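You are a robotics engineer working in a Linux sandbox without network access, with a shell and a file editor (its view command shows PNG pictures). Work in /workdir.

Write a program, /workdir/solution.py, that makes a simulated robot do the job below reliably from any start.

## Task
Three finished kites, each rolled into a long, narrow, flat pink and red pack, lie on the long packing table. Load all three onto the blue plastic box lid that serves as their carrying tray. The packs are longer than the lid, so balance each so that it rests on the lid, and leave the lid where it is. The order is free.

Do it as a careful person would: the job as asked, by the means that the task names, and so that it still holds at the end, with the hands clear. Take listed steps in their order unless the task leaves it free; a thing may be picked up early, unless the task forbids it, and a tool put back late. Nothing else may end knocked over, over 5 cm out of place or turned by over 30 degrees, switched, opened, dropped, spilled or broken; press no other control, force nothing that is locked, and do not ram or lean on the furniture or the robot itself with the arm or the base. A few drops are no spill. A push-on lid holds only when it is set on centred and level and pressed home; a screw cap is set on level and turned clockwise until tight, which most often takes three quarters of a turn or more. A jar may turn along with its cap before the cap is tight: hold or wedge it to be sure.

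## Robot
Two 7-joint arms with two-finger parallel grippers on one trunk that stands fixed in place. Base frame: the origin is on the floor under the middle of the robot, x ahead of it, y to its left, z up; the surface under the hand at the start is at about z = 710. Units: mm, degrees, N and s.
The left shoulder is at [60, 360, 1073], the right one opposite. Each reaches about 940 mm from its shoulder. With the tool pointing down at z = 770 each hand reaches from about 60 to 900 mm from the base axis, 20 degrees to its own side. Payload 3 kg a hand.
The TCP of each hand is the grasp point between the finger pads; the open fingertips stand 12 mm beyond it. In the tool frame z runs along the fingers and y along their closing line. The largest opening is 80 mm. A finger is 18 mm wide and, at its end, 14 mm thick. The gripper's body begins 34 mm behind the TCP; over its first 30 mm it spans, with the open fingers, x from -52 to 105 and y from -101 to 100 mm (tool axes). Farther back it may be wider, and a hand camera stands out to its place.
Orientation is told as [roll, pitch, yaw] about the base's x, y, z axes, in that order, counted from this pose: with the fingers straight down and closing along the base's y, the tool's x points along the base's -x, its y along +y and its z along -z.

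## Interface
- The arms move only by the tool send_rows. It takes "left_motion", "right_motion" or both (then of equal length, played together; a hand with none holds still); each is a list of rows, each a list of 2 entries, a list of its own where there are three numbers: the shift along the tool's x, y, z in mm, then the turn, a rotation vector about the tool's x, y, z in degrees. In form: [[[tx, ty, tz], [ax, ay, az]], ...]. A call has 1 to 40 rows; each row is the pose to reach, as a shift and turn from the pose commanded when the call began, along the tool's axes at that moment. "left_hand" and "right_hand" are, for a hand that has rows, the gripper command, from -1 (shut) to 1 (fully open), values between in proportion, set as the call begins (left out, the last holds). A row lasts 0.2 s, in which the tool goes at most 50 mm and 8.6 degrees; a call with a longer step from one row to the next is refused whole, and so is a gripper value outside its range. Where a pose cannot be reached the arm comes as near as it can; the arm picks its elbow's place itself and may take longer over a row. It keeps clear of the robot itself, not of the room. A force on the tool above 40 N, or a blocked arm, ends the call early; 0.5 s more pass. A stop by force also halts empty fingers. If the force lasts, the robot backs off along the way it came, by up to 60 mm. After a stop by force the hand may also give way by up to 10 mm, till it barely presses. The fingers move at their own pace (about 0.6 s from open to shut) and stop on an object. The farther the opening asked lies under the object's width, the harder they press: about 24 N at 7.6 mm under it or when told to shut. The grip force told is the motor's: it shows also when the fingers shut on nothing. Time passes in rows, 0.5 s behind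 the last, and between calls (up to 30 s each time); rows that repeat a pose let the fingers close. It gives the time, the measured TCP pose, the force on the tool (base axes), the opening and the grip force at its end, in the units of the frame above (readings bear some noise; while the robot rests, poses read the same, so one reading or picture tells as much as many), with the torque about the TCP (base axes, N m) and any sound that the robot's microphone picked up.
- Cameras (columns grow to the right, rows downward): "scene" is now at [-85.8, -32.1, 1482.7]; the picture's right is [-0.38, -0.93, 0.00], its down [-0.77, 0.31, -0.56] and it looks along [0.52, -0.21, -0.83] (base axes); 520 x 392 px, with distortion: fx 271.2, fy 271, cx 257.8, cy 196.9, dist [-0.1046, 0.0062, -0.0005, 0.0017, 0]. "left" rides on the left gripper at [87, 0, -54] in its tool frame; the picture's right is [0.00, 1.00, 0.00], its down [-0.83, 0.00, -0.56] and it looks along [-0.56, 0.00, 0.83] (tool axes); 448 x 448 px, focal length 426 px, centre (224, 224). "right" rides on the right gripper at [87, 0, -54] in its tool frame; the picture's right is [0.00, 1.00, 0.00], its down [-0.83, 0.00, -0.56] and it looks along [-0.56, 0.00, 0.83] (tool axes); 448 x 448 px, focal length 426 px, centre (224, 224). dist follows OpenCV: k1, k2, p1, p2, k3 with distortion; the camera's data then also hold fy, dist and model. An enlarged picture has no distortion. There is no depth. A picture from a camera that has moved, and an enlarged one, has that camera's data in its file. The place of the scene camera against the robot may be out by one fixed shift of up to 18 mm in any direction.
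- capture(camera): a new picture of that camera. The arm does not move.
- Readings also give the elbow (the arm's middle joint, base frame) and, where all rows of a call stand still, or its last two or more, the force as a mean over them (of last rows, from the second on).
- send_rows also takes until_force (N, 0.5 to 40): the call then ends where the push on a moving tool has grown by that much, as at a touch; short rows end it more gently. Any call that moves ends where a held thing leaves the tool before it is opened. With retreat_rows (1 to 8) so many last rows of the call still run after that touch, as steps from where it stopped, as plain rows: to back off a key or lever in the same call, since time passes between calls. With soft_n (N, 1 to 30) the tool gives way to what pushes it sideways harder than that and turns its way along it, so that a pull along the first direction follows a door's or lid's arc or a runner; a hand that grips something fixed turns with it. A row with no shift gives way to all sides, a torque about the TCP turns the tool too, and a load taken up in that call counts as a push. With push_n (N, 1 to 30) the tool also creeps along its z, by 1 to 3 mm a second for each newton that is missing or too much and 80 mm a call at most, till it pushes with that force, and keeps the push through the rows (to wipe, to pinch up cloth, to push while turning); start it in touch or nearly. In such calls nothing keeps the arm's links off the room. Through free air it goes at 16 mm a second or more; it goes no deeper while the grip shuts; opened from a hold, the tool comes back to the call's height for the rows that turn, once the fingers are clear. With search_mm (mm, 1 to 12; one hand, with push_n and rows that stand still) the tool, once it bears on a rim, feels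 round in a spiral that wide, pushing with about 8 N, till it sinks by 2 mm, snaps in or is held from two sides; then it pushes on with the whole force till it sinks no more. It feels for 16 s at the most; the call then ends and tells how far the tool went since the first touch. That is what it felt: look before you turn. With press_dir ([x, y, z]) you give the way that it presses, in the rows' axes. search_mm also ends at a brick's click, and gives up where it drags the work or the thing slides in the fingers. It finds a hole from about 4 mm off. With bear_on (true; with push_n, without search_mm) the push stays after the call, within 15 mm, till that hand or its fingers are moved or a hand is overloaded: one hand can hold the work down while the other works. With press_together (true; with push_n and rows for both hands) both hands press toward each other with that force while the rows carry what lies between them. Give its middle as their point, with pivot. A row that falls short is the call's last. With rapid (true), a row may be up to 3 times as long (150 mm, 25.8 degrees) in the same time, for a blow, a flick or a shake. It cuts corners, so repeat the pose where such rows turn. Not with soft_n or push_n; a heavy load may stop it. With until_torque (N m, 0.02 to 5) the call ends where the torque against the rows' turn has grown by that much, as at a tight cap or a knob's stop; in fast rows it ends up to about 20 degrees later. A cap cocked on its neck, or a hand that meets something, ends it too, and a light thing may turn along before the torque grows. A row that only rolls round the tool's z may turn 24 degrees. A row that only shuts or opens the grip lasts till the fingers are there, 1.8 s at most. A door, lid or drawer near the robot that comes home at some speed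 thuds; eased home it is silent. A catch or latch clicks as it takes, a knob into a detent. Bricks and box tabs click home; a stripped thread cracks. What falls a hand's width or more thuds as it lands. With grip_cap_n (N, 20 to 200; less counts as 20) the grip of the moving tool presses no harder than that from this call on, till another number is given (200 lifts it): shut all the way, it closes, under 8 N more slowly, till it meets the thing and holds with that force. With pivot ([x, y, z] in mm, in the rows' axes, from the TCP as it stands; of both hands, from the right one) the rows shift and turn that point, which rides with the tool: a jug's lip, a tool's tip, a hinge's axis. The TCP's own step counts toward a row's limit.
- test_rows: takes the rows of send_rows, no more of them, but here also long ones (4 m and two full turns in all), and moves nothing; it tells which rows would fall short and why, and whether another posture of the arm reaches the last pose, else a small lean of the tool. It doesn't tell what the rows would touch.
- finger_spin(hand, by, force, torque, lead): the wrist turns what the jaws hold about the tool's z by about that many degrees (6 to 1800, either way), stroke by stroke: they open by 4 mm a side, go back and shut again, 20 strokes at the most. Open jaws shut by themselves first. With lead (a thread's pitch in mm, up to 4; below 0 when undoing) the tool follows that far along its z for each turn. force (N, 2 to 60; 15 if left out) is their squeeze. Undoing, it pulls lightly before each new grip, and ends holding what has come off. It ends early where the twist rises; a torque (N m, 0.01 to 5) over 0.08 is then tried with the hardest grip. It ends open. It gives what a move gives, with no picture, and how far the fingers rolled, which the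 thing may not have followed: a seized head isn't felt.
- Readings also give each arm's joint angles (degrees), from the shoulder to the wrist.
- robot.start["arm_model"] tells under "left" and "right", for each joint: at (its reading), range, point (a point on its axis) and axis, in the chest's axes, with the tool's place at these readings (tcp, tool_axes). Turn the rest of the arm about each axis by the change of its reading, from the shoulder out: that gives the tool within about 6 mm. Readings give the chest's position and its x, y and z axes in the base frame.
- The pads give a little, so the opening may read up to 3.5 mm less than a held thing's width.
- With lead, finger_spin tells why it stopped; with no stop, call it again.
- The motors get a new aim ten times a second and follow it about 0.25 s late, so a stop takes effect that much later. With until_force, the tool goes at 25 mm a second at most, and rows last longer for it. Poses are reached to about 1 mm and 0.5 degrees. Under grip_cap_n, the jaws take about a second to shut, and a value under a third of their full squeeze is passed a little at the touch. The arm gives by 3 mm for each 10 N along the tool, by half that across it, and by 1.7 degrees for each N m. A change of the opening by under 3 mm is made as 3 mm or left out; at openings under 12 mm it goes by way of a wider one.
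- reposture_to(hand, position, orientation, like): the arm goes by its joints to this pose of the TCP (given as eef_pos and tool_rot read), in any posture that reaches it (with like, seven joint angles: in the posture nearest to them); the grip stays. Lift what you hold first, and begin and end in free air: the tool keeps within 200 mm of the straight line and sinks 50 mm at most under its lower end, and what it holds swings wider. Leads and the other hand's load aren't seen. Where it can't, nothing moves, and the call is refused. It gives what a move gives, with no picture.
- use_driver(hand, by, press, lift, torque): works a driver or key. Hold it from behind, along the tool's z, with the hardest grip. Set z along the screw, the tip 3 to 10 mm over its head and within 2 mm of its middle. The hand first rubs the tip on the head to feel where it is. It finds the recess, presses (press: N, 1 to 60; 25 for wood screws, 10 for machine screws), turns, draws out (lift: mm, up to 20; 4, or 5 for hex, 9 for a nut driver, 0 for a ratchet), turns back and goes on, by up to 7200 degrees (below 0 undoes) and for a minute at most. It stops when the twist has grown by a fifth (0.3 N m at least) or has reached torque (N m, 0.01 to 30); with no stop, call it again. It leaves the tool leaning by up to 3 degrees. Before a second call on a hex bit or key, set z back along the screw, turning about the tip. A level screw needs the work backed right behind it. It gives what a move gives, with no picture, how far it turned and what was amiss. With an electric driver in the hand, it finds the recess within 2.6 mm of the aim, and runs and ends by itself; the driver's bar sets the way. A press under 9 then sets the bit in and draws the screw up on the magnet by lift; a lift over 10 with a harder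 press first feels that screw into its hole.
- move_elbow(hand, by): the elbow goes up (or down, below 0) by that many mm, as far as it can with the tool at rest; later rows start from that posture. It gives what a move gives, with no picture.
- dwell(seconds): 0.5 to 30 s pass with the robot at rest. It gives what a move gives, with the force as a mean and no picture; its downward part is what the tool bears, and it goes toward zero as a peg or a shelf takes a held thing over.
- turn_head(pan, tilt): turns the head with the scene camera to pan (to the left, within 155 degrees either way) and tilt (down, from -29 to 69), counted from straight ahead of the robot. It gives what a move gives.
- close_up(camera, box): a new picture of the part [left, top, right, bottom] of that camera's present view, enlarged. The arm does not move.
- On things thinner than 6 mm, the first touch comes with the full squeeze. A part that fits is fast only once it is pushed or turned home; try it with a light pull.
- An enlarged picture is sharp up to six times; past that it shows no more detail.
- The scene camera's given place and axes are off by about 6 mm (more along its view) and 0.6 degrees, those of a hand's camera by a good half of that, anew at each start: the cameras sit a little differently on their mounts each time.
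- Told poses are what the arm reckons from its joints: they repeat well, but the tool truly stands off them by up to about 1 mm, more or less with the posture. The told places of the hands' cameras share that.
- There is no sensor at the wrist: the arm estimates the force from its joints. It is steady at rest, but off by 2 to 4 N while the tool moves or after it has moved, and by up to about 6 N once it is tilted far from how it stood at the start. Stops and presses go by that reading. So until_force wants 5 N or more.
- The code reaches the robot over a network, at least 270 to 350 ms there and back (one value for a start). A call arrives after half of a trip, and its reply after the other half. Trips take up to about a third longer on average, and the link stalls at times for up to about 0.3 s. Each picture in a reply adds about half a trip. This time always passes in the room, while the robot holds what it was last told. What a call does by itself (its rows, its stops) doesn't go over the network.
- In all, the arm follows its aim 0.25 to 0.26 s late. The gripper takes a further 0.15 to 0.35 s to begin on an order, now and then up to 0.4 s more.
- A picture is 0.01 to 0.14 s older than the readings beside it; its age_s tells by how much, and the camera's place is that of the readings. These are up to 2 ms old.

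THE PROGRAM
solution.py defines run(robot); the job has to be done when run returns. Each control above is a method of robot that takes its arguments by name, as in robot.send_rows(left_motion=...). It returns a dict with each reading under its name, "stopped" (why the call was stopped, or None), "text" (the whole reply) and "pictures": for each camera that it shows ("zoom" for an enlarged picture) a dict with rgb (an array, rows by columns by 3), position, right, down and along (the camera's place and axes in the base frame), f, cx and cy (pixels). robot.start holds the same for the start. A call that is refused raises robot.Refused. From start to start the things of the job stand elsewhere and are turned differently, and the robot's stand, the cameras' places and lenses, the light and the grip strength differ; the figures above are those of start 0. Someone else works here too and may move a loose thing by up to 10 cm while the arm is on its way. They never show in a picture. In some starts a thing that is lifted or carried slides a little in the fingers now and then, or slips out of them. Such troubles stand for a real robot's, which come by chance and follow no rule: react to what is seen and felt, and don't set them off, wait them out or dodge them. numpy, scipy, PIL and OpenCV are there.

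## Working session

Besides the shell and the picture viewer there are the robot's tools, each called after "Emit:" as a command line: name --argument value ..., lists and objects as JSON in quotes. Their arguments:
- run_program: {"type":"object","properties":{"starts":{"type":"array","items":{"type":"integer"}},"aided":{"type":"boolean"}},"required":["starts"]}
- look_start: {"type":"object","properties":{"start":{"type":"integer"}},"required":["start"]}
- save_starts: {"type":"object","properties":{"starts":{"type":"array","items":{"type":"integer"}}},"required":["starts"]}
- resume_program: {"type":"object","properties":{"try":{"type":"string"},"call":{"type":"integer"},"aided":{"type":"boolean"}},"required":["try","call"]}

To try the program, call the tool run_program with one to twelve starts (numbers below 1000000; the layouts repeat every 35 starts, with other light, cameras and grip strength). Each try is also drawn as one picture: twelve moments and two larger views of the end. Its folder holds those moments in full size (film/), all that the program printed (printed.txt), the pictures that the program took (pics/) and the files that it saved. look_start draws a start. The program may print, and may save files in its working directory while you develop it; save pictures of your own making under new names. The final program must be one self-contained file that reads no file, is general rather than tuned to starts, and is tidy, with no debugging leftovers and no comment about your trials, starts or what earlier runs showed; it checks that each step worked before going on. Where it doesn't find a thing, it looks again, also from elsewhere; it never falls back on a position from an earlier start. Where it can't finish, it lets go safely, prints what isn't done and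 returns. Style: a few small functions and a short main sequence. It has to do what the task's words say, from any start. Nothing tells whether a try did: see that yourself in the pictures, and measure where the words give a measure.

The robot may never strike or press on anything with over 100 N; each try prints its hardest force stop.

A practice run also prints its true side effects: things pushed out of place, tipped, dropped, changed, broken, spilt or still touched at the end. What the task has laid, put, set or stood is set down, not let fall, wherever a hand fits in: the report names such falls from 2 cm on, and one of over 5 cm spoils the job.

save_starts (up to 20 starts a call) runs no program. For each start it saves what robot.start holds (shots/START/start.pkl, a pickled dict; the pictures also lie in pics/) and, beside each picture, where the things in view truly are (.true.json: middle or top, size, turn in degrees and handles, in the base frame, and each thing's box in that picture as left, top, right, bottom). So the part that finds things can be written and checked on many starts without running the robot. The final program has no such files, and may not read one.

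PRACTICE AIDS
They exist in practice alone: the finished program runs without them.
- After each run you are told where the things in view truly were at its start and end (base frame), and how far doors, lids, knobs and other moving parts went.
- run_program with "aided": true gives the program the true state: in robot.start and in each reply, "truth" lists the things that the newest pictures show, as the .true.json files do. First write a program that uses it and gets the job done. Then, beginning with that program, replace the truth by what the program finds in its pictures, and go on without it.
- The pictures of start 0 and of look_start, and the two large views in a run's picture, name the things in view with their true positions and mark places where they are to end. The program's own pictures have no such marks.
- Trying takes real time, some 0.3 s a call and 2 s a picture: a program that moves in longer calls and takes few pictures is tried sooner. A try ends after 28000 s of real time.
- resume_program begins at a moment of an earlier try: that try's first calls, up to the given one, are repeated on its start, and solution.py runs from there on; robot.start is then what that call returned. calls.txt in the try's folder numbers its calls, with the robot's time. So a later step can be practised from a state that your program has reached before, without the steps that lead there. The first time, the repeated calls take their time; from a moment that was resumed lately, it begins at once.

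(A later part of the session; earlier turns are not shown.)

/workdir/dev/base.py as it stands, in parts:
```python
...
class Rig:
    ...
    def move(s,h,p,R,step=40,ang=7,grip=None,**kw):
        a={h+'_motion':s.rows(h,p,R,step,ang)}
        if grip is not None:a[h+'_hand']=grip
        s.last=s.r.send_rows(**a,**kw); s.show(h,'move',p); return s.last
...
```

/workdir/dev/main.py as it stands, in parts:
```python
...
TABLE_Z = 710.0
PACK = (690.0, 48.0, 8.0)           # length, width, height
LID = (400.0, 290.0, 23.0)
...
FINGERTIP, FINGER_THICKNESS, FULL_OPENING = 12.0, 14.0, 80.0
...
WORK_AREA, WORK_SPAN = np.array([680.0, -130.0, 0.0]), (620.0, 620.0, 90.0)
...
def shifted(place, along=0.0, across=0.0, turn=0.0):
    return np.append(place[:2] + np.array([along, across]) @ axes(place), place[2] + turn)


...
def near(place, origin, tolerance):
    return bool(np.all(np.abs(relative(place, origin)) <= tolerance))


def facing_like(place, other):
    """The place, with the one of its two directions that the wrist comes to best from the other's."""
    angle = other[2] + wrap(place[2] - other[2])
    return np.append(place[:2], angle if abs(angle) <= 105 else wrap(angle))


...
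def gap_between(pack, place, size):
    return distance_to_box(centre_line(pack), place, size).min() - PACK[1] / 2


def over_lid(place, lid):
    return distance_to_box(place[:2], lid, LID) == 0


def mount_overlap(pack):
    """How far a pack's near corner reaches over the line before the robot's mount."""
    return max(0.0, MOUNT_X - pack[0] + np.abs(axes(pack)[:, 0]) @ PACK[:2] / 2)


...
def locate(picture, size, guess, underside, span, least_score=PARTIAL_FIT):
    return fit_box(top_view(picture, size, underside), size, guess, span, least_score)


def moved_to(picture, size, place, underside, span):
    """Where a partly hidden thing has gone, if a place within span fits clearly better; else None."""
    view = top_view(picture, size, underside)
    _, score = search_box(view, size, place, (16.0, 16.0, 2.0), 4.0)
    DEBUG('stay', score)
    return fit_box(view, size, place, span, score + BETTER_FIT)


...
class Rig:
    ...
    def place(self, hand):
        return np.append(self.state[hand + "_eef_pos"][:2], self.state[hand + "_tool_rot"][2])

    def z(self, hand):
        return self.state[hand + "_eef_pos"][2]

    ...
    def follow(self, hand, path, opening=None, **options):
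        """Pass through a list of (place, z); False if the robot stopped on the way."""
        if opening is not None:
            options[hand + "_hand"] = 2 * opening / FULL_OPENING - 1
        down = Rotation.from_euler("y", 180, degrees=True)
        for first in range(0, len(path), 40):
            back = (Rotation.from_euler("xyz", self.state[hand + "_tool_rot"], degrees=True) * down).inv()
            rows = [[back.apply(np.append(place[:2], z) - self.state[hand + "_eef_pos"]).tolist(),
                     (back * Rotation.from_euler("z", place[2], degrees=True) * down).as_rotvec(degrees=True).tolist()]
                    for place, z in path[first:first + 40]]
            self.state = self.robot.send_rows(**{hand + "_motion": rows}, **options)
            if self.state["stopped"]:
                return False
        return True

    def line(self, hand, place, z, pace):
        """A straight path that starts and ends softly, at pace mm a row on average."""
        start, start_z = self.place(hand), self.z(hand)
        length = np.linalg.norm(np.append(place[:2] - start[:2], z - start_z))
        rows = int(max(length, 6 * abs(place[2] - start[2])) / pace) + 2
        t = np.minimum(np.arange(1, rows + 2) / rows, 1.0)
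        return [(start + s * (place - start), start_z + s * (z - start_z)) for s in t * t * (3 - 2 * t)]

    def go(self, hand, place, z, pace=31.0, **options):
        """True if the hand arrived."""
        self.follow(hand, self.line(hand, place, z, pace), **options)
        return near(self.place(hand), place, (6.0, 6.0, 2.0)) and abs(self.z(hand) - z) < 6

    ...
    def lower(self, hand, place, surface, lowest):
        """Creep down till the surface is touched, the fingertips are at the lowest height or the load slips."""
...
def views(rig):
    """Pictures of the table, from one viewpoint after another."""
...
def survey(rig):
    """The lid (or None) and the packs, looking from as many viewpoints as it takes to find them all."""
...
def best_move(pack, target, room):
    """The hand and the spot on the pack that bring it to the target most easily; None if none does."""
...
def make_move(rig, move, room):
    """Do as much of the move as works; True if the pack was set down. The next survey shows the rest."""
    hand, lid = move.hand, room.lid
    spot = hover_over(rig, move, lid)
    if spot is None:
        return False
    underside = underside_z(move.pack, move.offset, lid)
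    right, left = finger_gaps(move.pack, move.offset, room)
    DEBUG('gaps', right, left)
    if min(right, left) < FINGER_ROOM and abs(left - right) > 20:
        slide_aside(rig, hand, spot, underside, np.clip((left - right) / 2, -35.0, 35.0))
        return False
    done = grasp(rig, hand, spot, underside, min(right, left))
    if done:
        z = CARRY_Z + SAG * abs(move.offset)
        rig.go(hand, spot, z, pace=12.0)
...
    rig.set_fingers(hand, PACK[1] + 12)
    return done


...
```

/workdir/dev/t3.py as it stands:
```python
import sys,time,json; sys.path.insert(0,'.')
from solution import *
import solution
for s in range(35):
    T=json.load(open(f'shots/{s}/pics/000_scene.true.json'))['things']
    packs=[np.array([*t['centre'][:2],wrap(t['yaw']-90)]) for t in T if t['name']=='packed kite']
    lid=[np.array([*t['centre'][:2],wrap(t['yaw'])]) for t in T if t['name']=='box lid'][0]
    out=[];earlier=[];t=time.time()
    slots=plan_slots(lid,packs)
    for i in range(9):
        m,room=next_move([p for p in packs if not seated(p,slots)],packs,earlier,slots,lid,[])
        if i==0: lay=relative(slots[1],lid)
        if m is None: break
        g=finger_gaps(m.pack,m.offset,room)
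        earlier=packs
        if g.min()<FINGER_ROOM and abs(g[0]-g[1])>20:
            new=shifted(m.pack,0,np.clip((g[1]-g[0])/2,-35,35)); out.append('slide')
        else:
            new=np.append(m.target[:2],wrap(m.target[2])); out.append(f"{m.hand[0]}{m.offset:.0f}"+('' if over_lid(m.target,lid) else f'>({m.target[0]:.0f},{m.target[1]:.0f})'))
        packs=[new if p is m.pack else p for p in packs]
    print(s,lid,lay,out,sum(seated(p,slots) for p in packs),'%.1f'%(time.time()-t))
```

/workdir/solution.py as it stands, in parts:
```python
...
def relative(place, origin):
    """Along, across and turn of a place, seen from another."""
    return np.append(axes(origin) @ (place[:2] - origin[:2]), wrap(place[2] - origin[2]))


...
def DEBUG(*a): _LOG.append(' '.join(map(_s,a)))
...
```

```bash
cd /workdir && python3 - <<'E'
s=open('dev/main.py').read()
def rep(a,b,n=1):
    global s
    assert s.count(a)==n,(a,s.count(a))
    s=s.replace(a,b)
rep('''            self.state = self.robot.send_rows(**{hand + "_motion": rows}, **options)
''','''            try:
                self.state = self.robot.send_rows(**{hand + "_motion": rows}, **options)
            except self.robot.Refused:
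                DEBUG('REFUSED rows')
                return False
''')
rep("False if the robot stopped on the way.","False if the robot refused or stopped on the way.")
rep('''        rig.go(hand, spot, z, pace=12.0)
''','''        rig.go(hand, spot + [mount_overlap(move.pack), 0, 0], z, pace=12.0)
''')
open('dev/main.py','w').write(s)
E
grep -v "DEBUG(" dev/main.py > solution.py; cat solution.py; awk 'length>120' solution.py
```

```text
"""Load the three packed kites side by side onto the blue box lid.

Each round surveys the table, moves one pack that is not yet seated and parks the arm again, so a
pack that slipped or was moved is simply met anew. A "place" is an array [x, y, angle] in the base
frame (mm, degrees); its angle is that of the thing's long side, or the yaw of a hand.
"""
from collections import namedtuple

import cv2
import numpy as np
from scipy.spatial.transform import Rotation

TABLE_Z = 710.0
PACK = (690.0, 48.0, 8.0)           # length, width, height
LID = (400.0, 290.0, 23.0)
LID_TOP = TABLE_Z + LID[2]
PACK_COUNT = 3
SLOT_PITCH = 82.0                   # leaves room for a finger between two packs
SEATED = (50.0, 28.0, 4.0)          # along, across, turn: how near its slot a pack has to lie
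ROUNDS = 20

SHOULDER = {"right": np.array([60.0, -360.0]), "left": np.array([60.0, 360.0])}
PARK = {"right": np.array([380.0, -540.0, 0.0]), "left": np.array([380.0, 520.0, 0.0])}
PARK_JOINTS = [-28.0, -33.0, 0.0, 135.0, 0.0, 78.0, -28.0]   # elbow up, out of the head's view
PARK_Z, CLEAR_Z, HOVER_Z = 1170.0, 880.0, 800.0
REACH = (230.0, 760.0)              # of a hand that points down, from its shoulder, with a margin
REACH_MARGIN = 25.0
MOUNT_X = 195.0                     # packs stay ahead of this line, clear of the robot's mount
FINGERTIP, FINGER_THICKNESS, FULL_OPENING = 12.0, 14.0, 80.0
FINGER_ROOM = 28.0                  # the least gap beside a pack that a finger is put into
CARRY_Z, SAG = 788.0, 0.45          # a pack is carried higher by SAG for each mm that it is held off centre
EASY_OFFSET = 100.0                 # how far from its middle a pack is readily held
TOUCH_N, CREEP = 7.0, 1.3           # the force that tells a touch, and the mm a row toward it

HEAD_VIEWS = ((-10.0, 52.0), (-28.0, 48.0), (8.0, 56.0))
WORK_AREA, WORK_SPAN = np.array([680.0, -130.0, 0.0]), (620.0, 620.0, 90.0)
MAP_ORIGIN, MAP_STEP = np.array([0.0, -1050.0]), 2.0
MAP_POINTS = MAP_ORIGIN + MAP_STEP * np.dstack(np.meshgrid(np.arange(700), np.arange(875)))
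CLEAR_FIT, PARTIAL_FIT = 0.6, 0.15  # least scores of a thing in full view, and of one mostly hidden
BETTER_FIT = 0.1                    # gain in score that tells that a thing has been moved

Move = namedtuple("Move", "cost hand pack offset target")
Room = namedtuple("Room", "lid others failures")   # what a move of one pack has to allow for


# ---------------------------------------------------------------- plane geometry

def wrap(angle):
    """The same line direction, between -90 and 90 degrees."""
    return (angle + 90.0) % 180.0 - 90.0


def axes(place):
    """Rows: the unit vectors along and across a place."""
    c, s = np.cos(np.radians(place[2])), np.sin(np.radians(place[2]))
    return np.array([[c, s], [-s, c]])


def shifted(place, along=0.0, across=0.0, turn=0.0):
    return np.append(place[:2] + np.array([along, across]) @ axes(place), place[2] + turn)


def relative(place, origin):
    """Along, across and turn of a place, seen from another."""
    return np.append(axes(origin) @ (place[:2] - origin[:2]), wrap(place[2] - origin[2]))


def near(place, origin, tolerance):
    return bool(np.all(np.abs(relative(place, origin)) <= tolerance))


def facing_like(place, other):
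    """The place, with the one of its two directions that the wrist comes to best from the other's."""
    angle = other[2] + wrap(place[2] - other[2])
    return np.append(place[:2], angle if abs(angle) <= 105 else wrap(angle))


def distance_to_box(points, place, size):
    outside = np.abs((points - place[:2]) @ axes(place).T) - np.array(size[:2]) / 2
    return np.linalg.norm(np.maximum(outside, 0.0), axis=-1)


def centre_line(pack):
    return pack[:2] + np.linspace(-0.5, 0.5, 70)[:, None] * PACK[0] * axes(pack)[0]


def gap_between(pack, place, size):
    return distance_to_box(centre_line(pack), place, size).min() - PACK[1] / 2


def over_lid(place, lid):
    return distance_to_box(place[:2], lid, LID) == 0


def mount_overlap(pack):
    """How far a pack's near corner reaches over the line before the robot's mount."""
    return max(0.0, MOUNT_X - pack[0] + np.abs(axes(pack)[:, 0]) @ PACK[:2] / 2)


def underside_z(pack, offset, lid):
    """Height of a pack's underside, offset along it: on the table, on the lid, or sloping between."""
    if over_lid(pack, lid):
        return LID_TOP
    spots = np.linspace(-0.5, 0.5, 70) * PACK[0]
    borne = spots[distance_to_box(centre_line(pack), lid, LID) == 0]
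    if not len(borne):
        return TABLE_Z
    rim = borne[np.abs(borne).argmin()]
    foot = -np.copysign(PACK[0] / 2, rim)
    return TABLE_Z + LID[2] * (offset - foot) / (rim - foot)


# ---------------------------------------------------------------- finding things in a picture

def evidence(picture, size):
    """Per pixel: positive for the thing's colours, negative for its surroundings', 0 for grey."""
    hsv = cv2.cvtColor(picture["rgb"].astype(np.float32) / 255, cv2.COLOR_RGB2HSV)
    hue, saturation, value = cv2.split(hsv)
    coloured = (saturation > 0.22) & (value > 0.12)
    woody = (hue > 20) & (hue < 50) & (saturation > 0.3)
    wood_hue = min(np.median(hue[woody]), 33.0) if woody.mean() > 0.1 else 30.0
    ground = coloured & (hue > wood_hue - 8) & (hue < 195)
    blue = coloured & (hue > 216) & (hue < 238)
    red = coloured & ((hue < wood_hue - 11) | (hue > 255))
    return np.float32(1.0 * blue - ground if size is LID else 1.0 * red - ground - 0.5 * blue)


def top_view(picture, size, underside):
    """The picture's evidence for a thing that lies at a given height, as a map seen from above."""
    z = underside + size[2] * (0.5 if size is LID else 0.75)
    rays = np.dstack([MAP_POINTS, np.full(MAP_POINTS.shape[:2], z)]) - picture["position"]
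    depth = np.maximum(rays @ picture["along"], 1.0)
    x, y = rays @ picture["right"] / depth, rays @ picture["down"] / depth
    r = x * x + y * y
    k1, k2, p1, p2, k3 = picture.get("dist", np.zeros(5))
    gain = 1 + r * (k1 + r * (k2 + r * k3))
    u = picture["f"] * (x * gain + 2 * p1 * x * y + p2 * (r + 2 * x * x))
    v = picture.get("fy", picture["f"]) * (y * gain + p1 * (r + 2 * y * y) + 2 * p2 * x * y)
    pixels = np.dstack([u + picture["cx"], v + picture["cy"]]) - 0.5
    pixels[r > 2.2] = -9.0
    return cv2.remap(evidence(picture, size), np.float32(pixels), None, cv2.INTER_LINEAR)


def search_box(view, size, guess, span, step):
    """The place within span (along, across, turn) of the guess where a box fits best, and its score."""
    inner = np.round(np.array(size[:2]) / 2 / step).astype(int)
    outer = inner + np.round(np.array([24.0, 12.0]) / step).astype(int)
    slack = np.round(np.array(span[:2]) / step).astype(int)
    half = outer + slack
    turns = int(np.ceil(np.radians(span[2]) * size[0] / (3 * step)))
    best = guess, -np.inf
    for turn in np.linspace(-span[2], span[2], 2 * turns + 1):
        place = shifted(guess, turn=turn)
        corner = shifted(place, *(-half * step))[:2]
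        to_map = np.column_stack([axes(place).T * step, corner - MAP_ORIGIN]) / MAP_STEP
        patch = cv2.warpAffine(view, to_map, tuple(2 * half + 1), flags=cv2.INTER_LINEAR | cv2.WARP_INVERSE_MAP)
        inside, around = (cv2.boxFilter(patch, -1, tuple(2 * h + 1), normalize=False) for h in (inner, outer))
        score = (inside - 0.7 * (around - inside)) / np.prod(2 * inner + 1)
        score = score[outer[1]:-outer[1], outer[0]:-outer[0]]
        row, column = np.unravel_index(score.argmax(), score.shape)
        if score[row, column] > best[1]:
            best = shifted(place, *((np.array([column, row]) - slack) * step)), score[row, column]
    return best


def fit_box(view, size, guess, span, least_score):
    """The box's place, searched coarsely and then finely; None if it fits too badly."""
    rough, _ = search_box(view, size, guess, span, 4.0)
    place, score = search_box(view, size, rough, np.minimum(span, (10.0, 10.0, 2.0)), 1.0)
    return place if score >= least_score else None


def locate(picture, size, guess, underside, span, least_score=PARTIAL_FIT):
    return fit_box(top_view(picture, size, underside), size, guess, span, least_score)


def moved_to(picture, size, place, underside, span):
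    """Where a partly hidden thing has gone, if a place within span fits clearly better; else None."""
    view = top_view(picture, size, underside)
    _, score = search_box(view, size, place, (16.0, 16.0, 2.0), 4.0)
    return fit_box(view, size, place, span, score + BETTER_FIT)


def find_packs(picture, lid):
    """The packs that the picture shows, anywhere in the work area."""
    view, packs = top_view(picture, PACK, TABLE_Z), []
    while len(packs) < PACK_COUNT:
        pack = fit_box(view, PACK, WORK_AREA, WORK_SPAN, CLEAR_FIT)
        if pack is None:
            break
        view[distance_to_box(MAP_POINTS, pack, PACK) < 4] = 0
        underside = underside_z(pack, 0.0, lid)
        closer = picture["position"][:2] - pack[:2]
        pack[:2] += closer * (underside - TABLE_Z) / (picture["position"][2] - TABLE_Z)
        if underside > TABLE_Z:
            pack = locate(picture, PACK, pack, underside, (20.0, 8.0, 1.0), -np.inf)
        packs.append(np.append(pack[:2], wrap(pack[2])))
    return packs


# ---------------------------------------------------------------- the robot

class Rig:
    """The robot with its latest readings; the hands always point down."""

    def __init__(self, robot):
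        self.robot, self.state, self.head_shift = robot, robot.start, np.zeros(3)

    def place(self, hand):
        return np.append(self.state[hand + "_eef_pos"][:2], self.state[hand + "_tool_rot"][2])

    def z(self, hand):
        return self.state[hand + "_eef_pos"][2]

    def held_width(self, hand):
        """The width of what the fingers squeeze; 0 if they squeeze nothing."""
        width = self.state[hand + "_gripper_width"]
        return width if width > 3 and self.state[hand + "_finger_force"] > 5 else 0.0

    def holds(self, hand):
        return self.held_width(hand) > 0

    def picture(self, camera):
        picture = dict(self.robot.capture(camera=camera)["pictures"][camera])
        if camera == "scene":
            picture["position"] = picture["position"] + self.head_shift
        return picture

    def follow(self, hand, path, opening=None, **options):
        """Pass through a list of (place, z); False if the robot refused or stopped on the way."""
        if opening is not None:
            options[hand + "_hand"] = 2 * opening / FULL_OPENING - 1
        down = Rotation.from_euler("y", 180, degrees=True)
        for first in range(0, len(path), 40):
            back = (Rotation.from_euler("xyz", self.state[hand + "_tool_rot"], degrees=True) * down).inv()
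            rows = [[back.apply(np.append(place[:2], z) - self.state[hand + "_eef_pos"]).tolist(),
                     (back * Rotation.from_euler("z", place[2], degrees=True) * down).as_rotvec(degrees=True).tolist()]
                    for place, z in path[first:first + 40]]
            try:
                self.state = self.robot.send_rows(**{hand + "_motion": rows}, **options)
            except self.robot.Refused:
                return False
            if self.state["stopped"]:
                return False
        return True

    def line(self, hand, place, z, pace):
        """A straight path that starts and ends softly, at pace mm a row on average."""
        start, start_z = self.place(hand), self.z(hand)
        length = np.linalg.norm(np.append(place[:2] - start[:2], z - start_z))
        rows = int(max(length, 6 * abs(place[2] - start[2])) / pace) + 2
        t = np.minimum(np.arange(1, rows + 2) / rows, 1.0)
        return [(start + s * (place - start), start_z + s * (z - start_z)) for s in t * t * (3 - 2 * t)]

    def go(self, hand, place, z, pace=31.0, **options):
        """True if the hand arrived."""
        self.follow(hand, self.line(hand, place, z, pace), **options)
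        return near(self.place(hand), place, (6.0, 6.0, 2.0)) and abs(self.z(hand) - z) < 6

    def set_fingers(self, hand, opening, rise=0.0):
        self.follow(hand, [(self.place(hand), self.z(hand) + rise)] * 5, opening)

    def lower(self, hand, place, surface, lowest):
        """Creep down till the surface is touched, the fingertips are at the lowest height or the load slips."""
        end, held = lowest + FINGERTIP, self.holds(hand)
        for _ in range(3):
            start = self.z(hand)
            heights = np.linspace(start, end, int(abs(start - end) / CREEP) + 2)[1:]
            ran_out = self.follow(hand, [(place, z) for z in heights], until_force=TOUCH_N)
            arrived = self.z(hand) < surface + FINGERTIP + 5 or self.z(hand) > start - 2
            if ran_out or arrived or held != self.holds(hand):
                return

    def look_from_park(self, hand, aim):
        """The hand camera's picture, with the parked hand turned toward a place."""
        x, y = aim[:2] - PARK[hand][:2]
        self.go(hand, shifted(PARK[hand], turn=np.degrees(np.arctan2(y, x))), PARK_Z)
        picture = self.picture(hand)
        self.park(hand)
        return picture

    def park(self, hand):
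        if self.z(hand) < CLEAR_Z:
            self.go(hand, self.place(hand), CLEAR_Z, pace=20.0)
        try:
            self.state = self.robot.reposture_to(hand=hand, position=[*PARK[hand][:2], PARK_Z],
                                                 orientation=[0.0, 0.0, 0.0], like=PARK_JOINTS)
        except self.robot.Refused:
            self.go(hand, PARK[hand], PARK_Z)


# ---------------------------------------------------------------- surveying

def views(rig):
    """Pictures of the table, from one viewpoint after another."""
    for pan, tilt in HEAD_VIEWS:
        if not np.allclose(rig.state["head pan, tilt"], (pan, tilt), atol=1.0):
            rig.state = rig.robot.turn_head(pan=pan, tilt=tilt)
        yield rig.picture("scene")
    for hand in PARK:
        yield rig.look_from_park(hand, WORK_AREA)


def survey(rig):
    """The lid (or None) and the packs, looking from as many viewpoints as it takes to find them all."""
    lid, packs = None, []
    for picture in views(rig):
        if lid is None:
            lid = locate(picture, LID, WORK_AREA, TABLE_Z, WORK_SPAN)
        if lid is not None:
            packs += [pack for pack in find_packs(picture, lid)
                      if not any(near(pack, known, (150.0, 35.0, 5.0)) for known in packs)]
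        if len(packs) >= PACK_COUNT:
            break
    return lid, packs[:PACK_COUNT]


def align_head_camera(rig, lid, packs):
    """Shift the head camera's given place until it agrees with the hands' cameras on the things."""
    right, left = rig.look_from_park("right", lid), rig.look_from_park("left", np.mean(packs, axis=0))
    head = rig.picture("scene")
    things = [(LID, lid, locate(right, LID, lid, TABLE_Z, (60.0, 60.0, 4.0), CLEAR_FIT / 2))]
    things += [(PACK, pack, locate(left, PACK, pack, TABLE_Z, (60.0, 32.0, 2.0), CLEAR_FIT)) for pack in packs]
    pairs = [(locate(head, size, guess, TABLE_Z, (12.0, 12.0, 2.0), CLEAR_FIT), measured)
             for size, guess, measured in things]
    pairs = [(seen, measured) for seen, measured in pairs if seen is not None and measured is not None]
    if pairs:
        slopes = [(seen[:2] - head["position"][:2]) / (head["position"][2] - TABLE_Z) for seen, _ in pairs]
        effect = np.vstack([np.column_stack([np.eye(2), slope]) for slope in slopes])
        errors = np.concatenate([measured[:2] - seen[:2] for seen, measured in pairs])
        rig.head_shift += np.linalg.solve(effect.T @ effect + 0.03 * np.eye(3), effect.T @ errors)


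# ---------------------------------------------------------------- planning

def in_reach(hand, points, margin=0.0):
    distance = np.linalg.norm(points - SHOULDER[hand], axis=-1)
    return (distance >= REACH[0] - margin) & (distance <= REACH[1] + margin)


def offsets_in_reach(hand, *places):
    """The spots along a pack, nearest to its middle first, that the hand reaches at all these places."""
    offsets = np.array(sorted(range(-240, 241, 10), key=abs), float)
    for place in places:
        offsets = offsets[in_reach(hand, place[:2] + offsets[:, None] * axes(place)[0])]
    return offsets


def least_offset(place):
    return min((abs(o) for hand in SHOULDER for o in offsets_in_reach(hand, place)[:1]), default=1000.0)


def seated(pack, slots):
    return any(near(pack, slot, SEATED) for slot in slots)


def plan_slots(lid, packs):
    """Three places side by side on the lid: lengthwise and centred, as far as the room allows."""
    later, options = sorted(packs, key=lambda pack: pack[1])[1:], []
    for turn in range(-75, 91, 15):
        for shift in range(-70, 71, 10):
            middle = shifted(shifted(lid, turn=turn), shift)
            slots = [shifted(middle, across=k * SLOT_PITCH) for k in (-1, 0, 1)]
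            if not all(over_lid(shifted(slot, along), lid) for slot in slots for along in (-110, 110)):
                continue
            cost = {0: 0, 90: 200}.get(turn, 250) + 2 * abs(shift) + max(map(least_offset, slots))
            cost += 2000 * any(mount_overlap(slot) for slot in slots)
            cost += 500 * any(gap_between(slot, pack, PACK) < 0 for slot in slots for pack in later)
            cost -= 1000 * sum(seated(pack, slots) for pack in packs)
            options.append((cost, slots))
    return min(options, key=lambda option: option[0])[1]


def finger_gaps(pack, offset, room):
    """The free widths to the right and to the left of a pack, offset along it."""
    edges = np.array([shifted(pack, offset, side * PACK[1] / 2)[:2] for side in (-1, 1)])
    boxes = [(other, PACK) for other in room.others] + ([] if over_lid(pack, room.lid) else [(room.lid, LID)])
    gaps = np.full(2, 100.0)
    for place, size in boxes:
        distances = distance_to_box(edges, place, size)
        gaps[distances.argmin()] = min(gaps[distances.argmin()], distances.min())
        if not distances.any():
            gaps[:] = 0.0
    return gaps


def best_move(pack, target, room):
    """The hand and the spot on the pack that bring it to the target most easily; None if none does."""
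    target, moves = facing_like(target, pack), []
    for hand in SHOULDER:
        failed_spots = [shifted(move.pack, move.offset) for move in room.failures if move.hand == hand]
        for offset in offsets_in_reach(hand, pack, target):
            crowded = finger_gaps(pack, offset, room).min() < FINGER_ROOM
            failed = sum(near(shifted(pack, offset), spot, (40.0, 15.0, 5.0)) for spot in failed_spots)
            moves.append(Move(abs(offset) + 60 * crowded + 100 * max(0, failed - 1), hand, pack, offset, target))
    return min(moves, key=lambda move: move.cost, default=None)


def relay_move(pack, slot, room):
    """The move to a free place on the table from which the slot is reached best, with the cost of both."""
    boxes, moves = [(room.lid, LID)] + [(other, PACK) for other in room.others], []
    for x in range(560, 721, 40):
        for y in range(-120, 241, 20):
            stop = np.array([x, y, 0.0])
            if min(gap_between(stop, *box) for box in boxes) < 40 or near(pack, stop, (30.0, 30.0, 10.0)):
                continue
            first, second = best_move(pack, stop, room), best_move(stop, slot, room)
            if first and second:
                way = np.linalg.norm(stop[:2] - pack[:2])
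                moves.append(first._replace(cost=second.cost + 0.3 * first.cost + 0.05 * way))
    return min(moves, key=lambda move: move.cost, default=None)


def plan_move(pack, slots, room):
    """Straight to a free slot if the pack can be held near its middle, else by way of a relay."""
    free = [slot for slot in slots if not any(near(other, slot, SEATED) for other in room.others)]
    if over_lid(pack, room.lid):
        slot = min(free, key=lambda slot: abs(relative(pack, slot)[1]))
    else:
        slot = max(free, key=lambda slot: np.linalg.norm(slot[:2] - SHOULDER["left"]))
    direct = best_move(pack, slot, room)
    if direct and (abs(direct.offset) <= EASY_OFFSET or over_lid(pack, room.lid)):
        return direct
    relay = relay_move(pack, slot, room)
    return relay if relay and (not direct or relay.cost < abs(direct.offset) - 20) else direct


def next_move(waiting, packs, earlier, slots, lid, failures):
    """The move for the next pack: one that has just come to lie (it may be on top), else the rightmost."""
    for pack in sorted(waiting, key=lambda pack: (any(near(pack, old, (25.0, 15.0, 3.0)) for old in earlier), pack[1])):
        room = Room(lid, [other for other in packs if other is not pack], failures)
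        move = plan_move(pack, slots, room)
        if move:
            return move, room
    return None, None


# ---------------------------------------------------------------- handling a pack

def hover_over(rig, move, lid):
    """Bring the hand over its spot on the pack; that spot as seen from close by, None if the pack has gone."""
    spot = shifted(move.pack, move.offset)
    if not rig.go(move.hand, spot, HOVER_Z, opening=FULL_OPENING):
        return None
    underside = underside_z(move.pack, 0.0, lid)
    if moved_to(rig.picture("scene"), PACK, move.pack, underside, (110.0, 16.0, 6.0)) is not None:
        return None
    underside = underside_z(move.pack, move.offset, lid)
    seen = locate(rig.picture(move.hand), PACK, spot, underside, (0.0, 28.0, 0.0))
    return seen if seen is not None and near(seen, spot, (5.0, 22.0, 1.0)) else None


def slide_aside(rig, hand, spot, underside, distance):
    """Press on the pack with shut fingers and draw it sideways, away from its neighbour."""
    top = underside + PACK[2]
    rig.go(hand, spot, top + FINGERTIP + 12, pace=15.0, opening=0.0)
    rig.lower(hand, spot, top, underside - 5)
    rig.follow(hand, rig.line(hand, shifted(spot, across=distance), rig.z(hand), 4.0), push_n=6.0)


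def grasp(rig, hand, spot, underside, gap):
    """Put the fingers down beside the pack and shut them; True if they hold it."""
    opening = min(FULL_OPENING, PACK[1] + gap - FINGER_THICKNESS) if gap > FINGER_ROOM / 2 else FULL_OPENING
    if not rig.go(hand, spot, underside + FINGERTIP + 18, pace=15.0, opening=opening):
        return False
    rig.lower(hand, spot, underside, underside if underside >= LID_TOP else underside - 5)
    rig.set_fingers(hand, 0.0, rise=1.2)
    return abs(rig.held_width(hand) - PACK[1]) < 7


def carry(rig, hand, target, offset, z):
    """Bring the held pack over the target, its end clear of the robot's mount; True if it is still held."""
    path = rig.line(hand, shifted(target, offset), z, 20.0)
    rig.follow(hand, [(place + [mount_overlap(shifted(place, -offset)), 0, 0], z) for place, z in path])
    return rig.holds(hand)


def bring_over_target(rig, move, lid, z):
    """Carry the pack over, following the lid if that is moved meanwhile; True if it is still held."""
    target = move.target
    for _ in range(3):
        if not carry(rig, move.hand, target, move.offset, z):
            return False
        moved = moved_to(rig.picture("scene"), LID, lid, TABLE_Z, (130.0, 130.0, 35.0))
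        if moved is None or not over_lid(target, lid):
            break
        target, lid = facing_like(shifted(moved, *relative(target, lid)), target), moved
        if not in_reach(move.hand, shifted(target, move.offset)[:2], REACH_MARGIN):
            target = move.pack
    return True


def set_down(rig, hand, surface):
    """Lower the held pack until it is borne; True if the fingers still had it then."""
    rig.go(hand, rig.place(hand), LID_TOP + PACK[2] + FINGERTIP + 8, pace=8.0)
    if rig.holds(hand):
        rig.lower(hand, rig.place(hand), surface, TABLE_Z - 5)
    return rig.holds(hand)


def make_move(rig, move, room):
    """Do as much of the move as works; True if the pack was set down. The next survey shows the rest."""
    hand, lid = move.hand, room.lid
    spot = hover_over(rig, move, lid)
    if spot is None:
        return False
    underside = underside_z(move.pack, move.offset, lid)
    right, left = finger_gaps(move.pack, move.offset, room)
    if min(right, left) < FINGER_ROOM and abs(left - right) > 20:
        slide_aside(rig, hand, spot, underside, np.clip((left - right) / 2, -35.0, 35.0))
        return False
    done = grasp(rig, hand, spot, underside, min(right, left))
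    if done:
        z = CARRY_Z + SAG * abs(move.offset)
        rig.go(hand, spot + [mount_overlap(move.pack), 0, 0], z, pace=12.0)
        done = (rig.holds(hand) and bring_over_target(rig, move, lid, z)
                and set_down(rig, hand, underside_z(move.target, move.offset, lid)))
    rig.set_fingers(hand, PACK[1] + 12)
    return done


# ---------------------------------------------------------------- the job

def load_packs(rig):
    """Move pack after pack until all are seated; what is left undone, or None."""
    lid, slots, filled, earlier, failures = None, [], [], [], []
    for round_number in range(ROUNDS + 1):
        seen, packs = survey(rig)
        if seen is None:
            return "the lid was not found"
        if lid is None or not near(seen, lid, (25.0, 25.0, 8.0)):
            lid, slots = seen, plan_slots(seen, packs)
            filled = [slot for slot in slots if any(near(pack, slot, SEATED) for pack in packs)]
        waiting = [pack for pack in packs if not seated(pack, filled)]
        move, room = next_move(waiting, packs, earlier, slots, lid, failures)
        if move is None or round_number == ROUNDS:
            break
        filled = [slot for slot in filled if any(near(pack, slot, SEATED) for pack in room.others)]
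        if make_move(rig, move, room):
            filled += [slot for slot in slots if near(move.target, slot, SEATED)]
        else:
            failures.append(move)
        rig.park(move.hand)
        earlier = packs
    missing = PACK_COUNT - len(packs) + len(waiting)
    return f"{missing} of the {PACK_COUNT} packs could not be seated on the lid" if missing else None


def run(robot):
    rig = Rig(robot)
    for hand in PARK:
        rig.park(hand)
    lid, packs = survey(rig)
    if packs:
        align_head_camera(rig, lid, packs)
    undone = load_packs(rig)
    print(f"Not done: {undone}." if undone else "Done: all three packs lie balanced on the lid.")
```

```bash
cd /workdir && python3 - <<'E'
import glob,re,sys
import numpy as np
import solution as S
for d in sorted(glob.glob('runs/008*')+glob.glob('runs/009*')+glob.glob('runs/010*')):
    L=[np.array(list(map(float,re.search(r'\[(.*?)\]',l)[1].split()))) for l in open(d+'/log.txt') if l.startswith('survey')][1:]
    R=np.abs([S.relative(l,L[0]) for l in L])
    print(d[5:],R[:-1].max(0).round(1),R[-1].round(1))
E
```

```text
008_start0 [ 1.4 12.7  3.9] [ 0.3 13.5  3.5]
008_start2 [ 2.2 11.5  3.8] [ 7.5 12.2  3.7]
008_start3 [1.  0.  0.4] [8.  0.2 0.4]
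008_start5 [0.8 1.1 1.2] [0.8 3.  1.2]
008_start7 [1.9 0.1 0. ] [3.  0.1 0. ]
009_start10 [1.  0.9 0.4] [3.  0.1 0. ]
009_start11 [1.1 0.9 0. ] [0.  0.  0.4]
009_start12 [1. 0. 0.] [1. 0. 0.]
009_start14 [4.  0.1 0.4] [4.  0.1 0. ]
009_start15 [5. 0. 0.] [1.  0.  0.4]
009_start16 [ 1.3 20.9  0.8] [3.9 7.1 0. ]
009_start8 [3.  1.1 0. ] [1. 1. 0.]
009_start9 [1.1 1.1 0.8] [2.  0.9 0.8]
010_start17 [ 1.3 21.   1.2] [ 1.7 21.1  0.8]
010_start18 [1.  1.1 0.4] [0. 0. 0.]
010_start19 [ 1.6 11.4  2.2] [0.1 6.1 0. ]
010_start20 [2.9 1.7 0.9] [0.6 0.8 0.9]
010_start21 [3.1 1.  0.4] [3.1 1.  0. ]
010_start22 [3.1 9.1 2.5] [0.9 1.  0.8]
```

```bash
cd /workdir && python3 - <<'E'
s=open('dev/main.py').read()
def rep(a,b,n=1):
    global s
    assert s.count(a)==n,(a,s.count(a))
    s=s.replace(a,b)
rep('''def survey(rig):
    """The lid (or None) and the packs, looking from as many viewpoints as it takes to find them all."""
    lid, packs = None, []
    for picture in views(rig):
        if lid is None:
            lid = locate(picture, LID, WORK_AREA, TABLE_Z, WORK_SPAN)
''','''def survey(rig, lid=None):
    """The lid (or None) and the packs, looking from as many viewpoints as it takes to find them all."""
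    packs = []
    for picture in views(rig):
        lid = locate(picture, LID, WORK_AREA, TABLE_Z, WORK_SPAN) if lid is None else track_lid(picture, lid)
''')
rep('''def find_packs(picture, lid):
''','''def track_lid(picture, lid):
    """The same place as before, unless the picture shows that the lid has been moved."""
    moved = moved_to(picture, LID, lid, TABLE_Z, (130.0, 130.0, 35.0))
    return lid if moved is None else moved


def find_packs(picture, lid):
''')
rep('''        moved = moved_to(rig.picture("scene"), LID, lid, TABLE_Z, (130.0, 130.0, 35.0))
        if moved is None or not over_lid(target, lid):
            break
        DEBUG(' #0 x elb [0] LIDMOVED', moved)
        target, lid = facing_like(shifted(moved, *relative(target, lid)), target), moved
''','''        seen = track_lid(rig.picture("scene"), lid)
        if seen is lid or not over_lid(target, lid):
            break
        DEBUG(' #0 x elb [0] LIDMOVED', seen)
        target, lid = facing_like(shifted(seen, *relative(target, lid)), target), seen
''')
rep('''        seen, packs = survey(rig)
''','''        seen, packs = survey(rig, lid)
''')
rep('''        if lid is None or not near(seen, lid, (25.0, 25.0, 8.0)):
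''','''        if seen is not lid:
            DEBUG(' #0 x elb [0] NEWLID', seen)
''')
rep('''    boxes, moves = [(room.lid, LID)] + [(other, PACK) for other in room.others], []
    for x in range(560, 721, 40):
        for y in range(-120, 241, 20):
            stop = np.array([x, y, 0.0])
            if min(gap_between(stop, *box) for box in boxes) < 40 or near(pack, stop, (30.0, 30.0, 10.0)):
                continue
            first, second = best_move(pack, stop, room), best_move(stop, slot, room)
            if first and second:
                way = np.linalg.norm(stop[:2] - pack[:2])
                moves.append(first._replace(cost=second.cost + 0.3 * first.cost + 0.05 * way))
''','''    boxes, moves = [(room.lid, LID)] + [(other, PACK) for other in room.others], []
    leftmost = max(place[1] for place in [pack] + room.others)   # beyond the packs the table isn't clear
    for stop in RELAY_STOPS:
        free = stop[1] <= leftmost and min(gap_between(stop, *box) for box in boxes) >= 40
        if not free or near(pack, stop, (30.0, 30.0, 10.0)):
            continue
        first, second = best_move(pack, stop, room), best_move(stop, slot, room)
        if first and second:
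            way = np.linalg.norm(stop[:2] - pack[:2])
            moves.append(first._replace(cost=second.cost + 0.3 * first.cost + 0.05 * way))
''')
rep('''REACH_MARGIN = 25.0
''','''REACH_MARGIN = 25.0
RELAY_STOPS = [np.array([x, y, 0.0]) for x in range(560, 721, 40) for y in range(-120, 241, 20)]   # between the arms
''')
rep('''    rig.go(hand, spot, top + FINGERTIP + 12, pace=15.0, opening=0.0)
    rig.lower(hand, spot, top, underside - 5)
    rig.follow(hand, rig.line(hand, shifted(spot, across=distance), rig.z(hand), 4.0), push_n=6.0)
''','''    if rig.go(hand, spot, top + FINGERTIP + 12, pace=15.0, opening=0.0):
        rig.lower(hand, spot, top, underside - 5)
        rig.follow(hand, rig.line(hand, shifted(spot, across=distance), rig.z(hand), 4.0), push_n=6.0)
''')
rep('''    for pack in sorted(waiting, key=lambda pack: (any(near(pack, old, (25.0, 15.0, 3.0)) for old in earlier), pack[1])):
''','''    def lay_there_before(pack):
        return any(near(pack, old, (25.0, 15.0, 3.0)) for old in earlier)

    for pack in sorted(waiting, key=lambda pack: (lay_there_before(pack), pack[1])):
''')
open('dev/main.py','w').write(s)
E
cat dev/main.py dev/wrap.py > solution.py; python3 dev/t3.py | awk '{print}' | grep -c "\] 3 "; python3 dev/t3.py | grep ">"
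```

```text
35
0 [ 507. -431.   78.] [0. 0. 0.] ['r0', 'r-10', 'l0>(600,160)', 'r0'] 3 0.5
1 [ 665. -244.   52.] [0. 0. 0.] ['l-100>(640,80)', 'r0', 'r-100', 'l0>(600,160)', 'r0'] 3 0.3
2 [ 830. -304.   33.] [0. 0. 0.] ['r-70', 'r-70', 'l0>(640,120)', 'r0'] 3 0.4
4 [ 884. -204.  -79.] [  0.   0. -90.] ['r-90', 'r-80', 'l0>(640,220)', 'r-90'] 3 0.3
7 [ 745. -470.  -26.] [0. 0. 0.] ['r20', 'r0', 'l0>(600,160)', 'r0'] 3 0.6
10 [ 566. -225.   80.] [-10.  -0.   0.] ['l-70>(640,80)', 'r0', 'l40', 'l0'] 3 0.1
11 [ 585. -428.  -47.] [0. 0. 0.] ['r0', 'r0', 'l0>(600,160)', 'r0'] 3 0.7
15 [ 843. -203.    1.] [0. 0. 0.] ['r-30', 'r-40', 'l0>(640,180)', 'r-60'] 3 0.5
19 [ 818. -432.   73.] [  0.   0. -90.] ['r0', 'r-60', 'l0>(640,160)', 'r-30'] 3 0.7
22 [ 737. -509.   21.] [0. 0. 0.] ['r0', 'r0', 'l-40>(680,60)', 'r0'] 3 0.5
23 [ 529. -383.  -15.] [30.  0.  0.] ['r0', 'r-10', 'l0>(600,160)', 'r0'] 3 0.9
26 [ 728. -380.   14.] [0. 0. 0.] ['r0', 'r-10', 'l0>(560,200)', 'r0'] 3 0.8
28 [ 681. -400.   22.] [0. 0. 0.] ['r0', 'r-10', 'l0>(600,160)', 'r0'] 3 0.8
34 [ 651. -237.  -28.] [0. 0. 0.] ['l-130>(680,60)', 'r0', 'r-50', 'l-70'] 3 0.1
```

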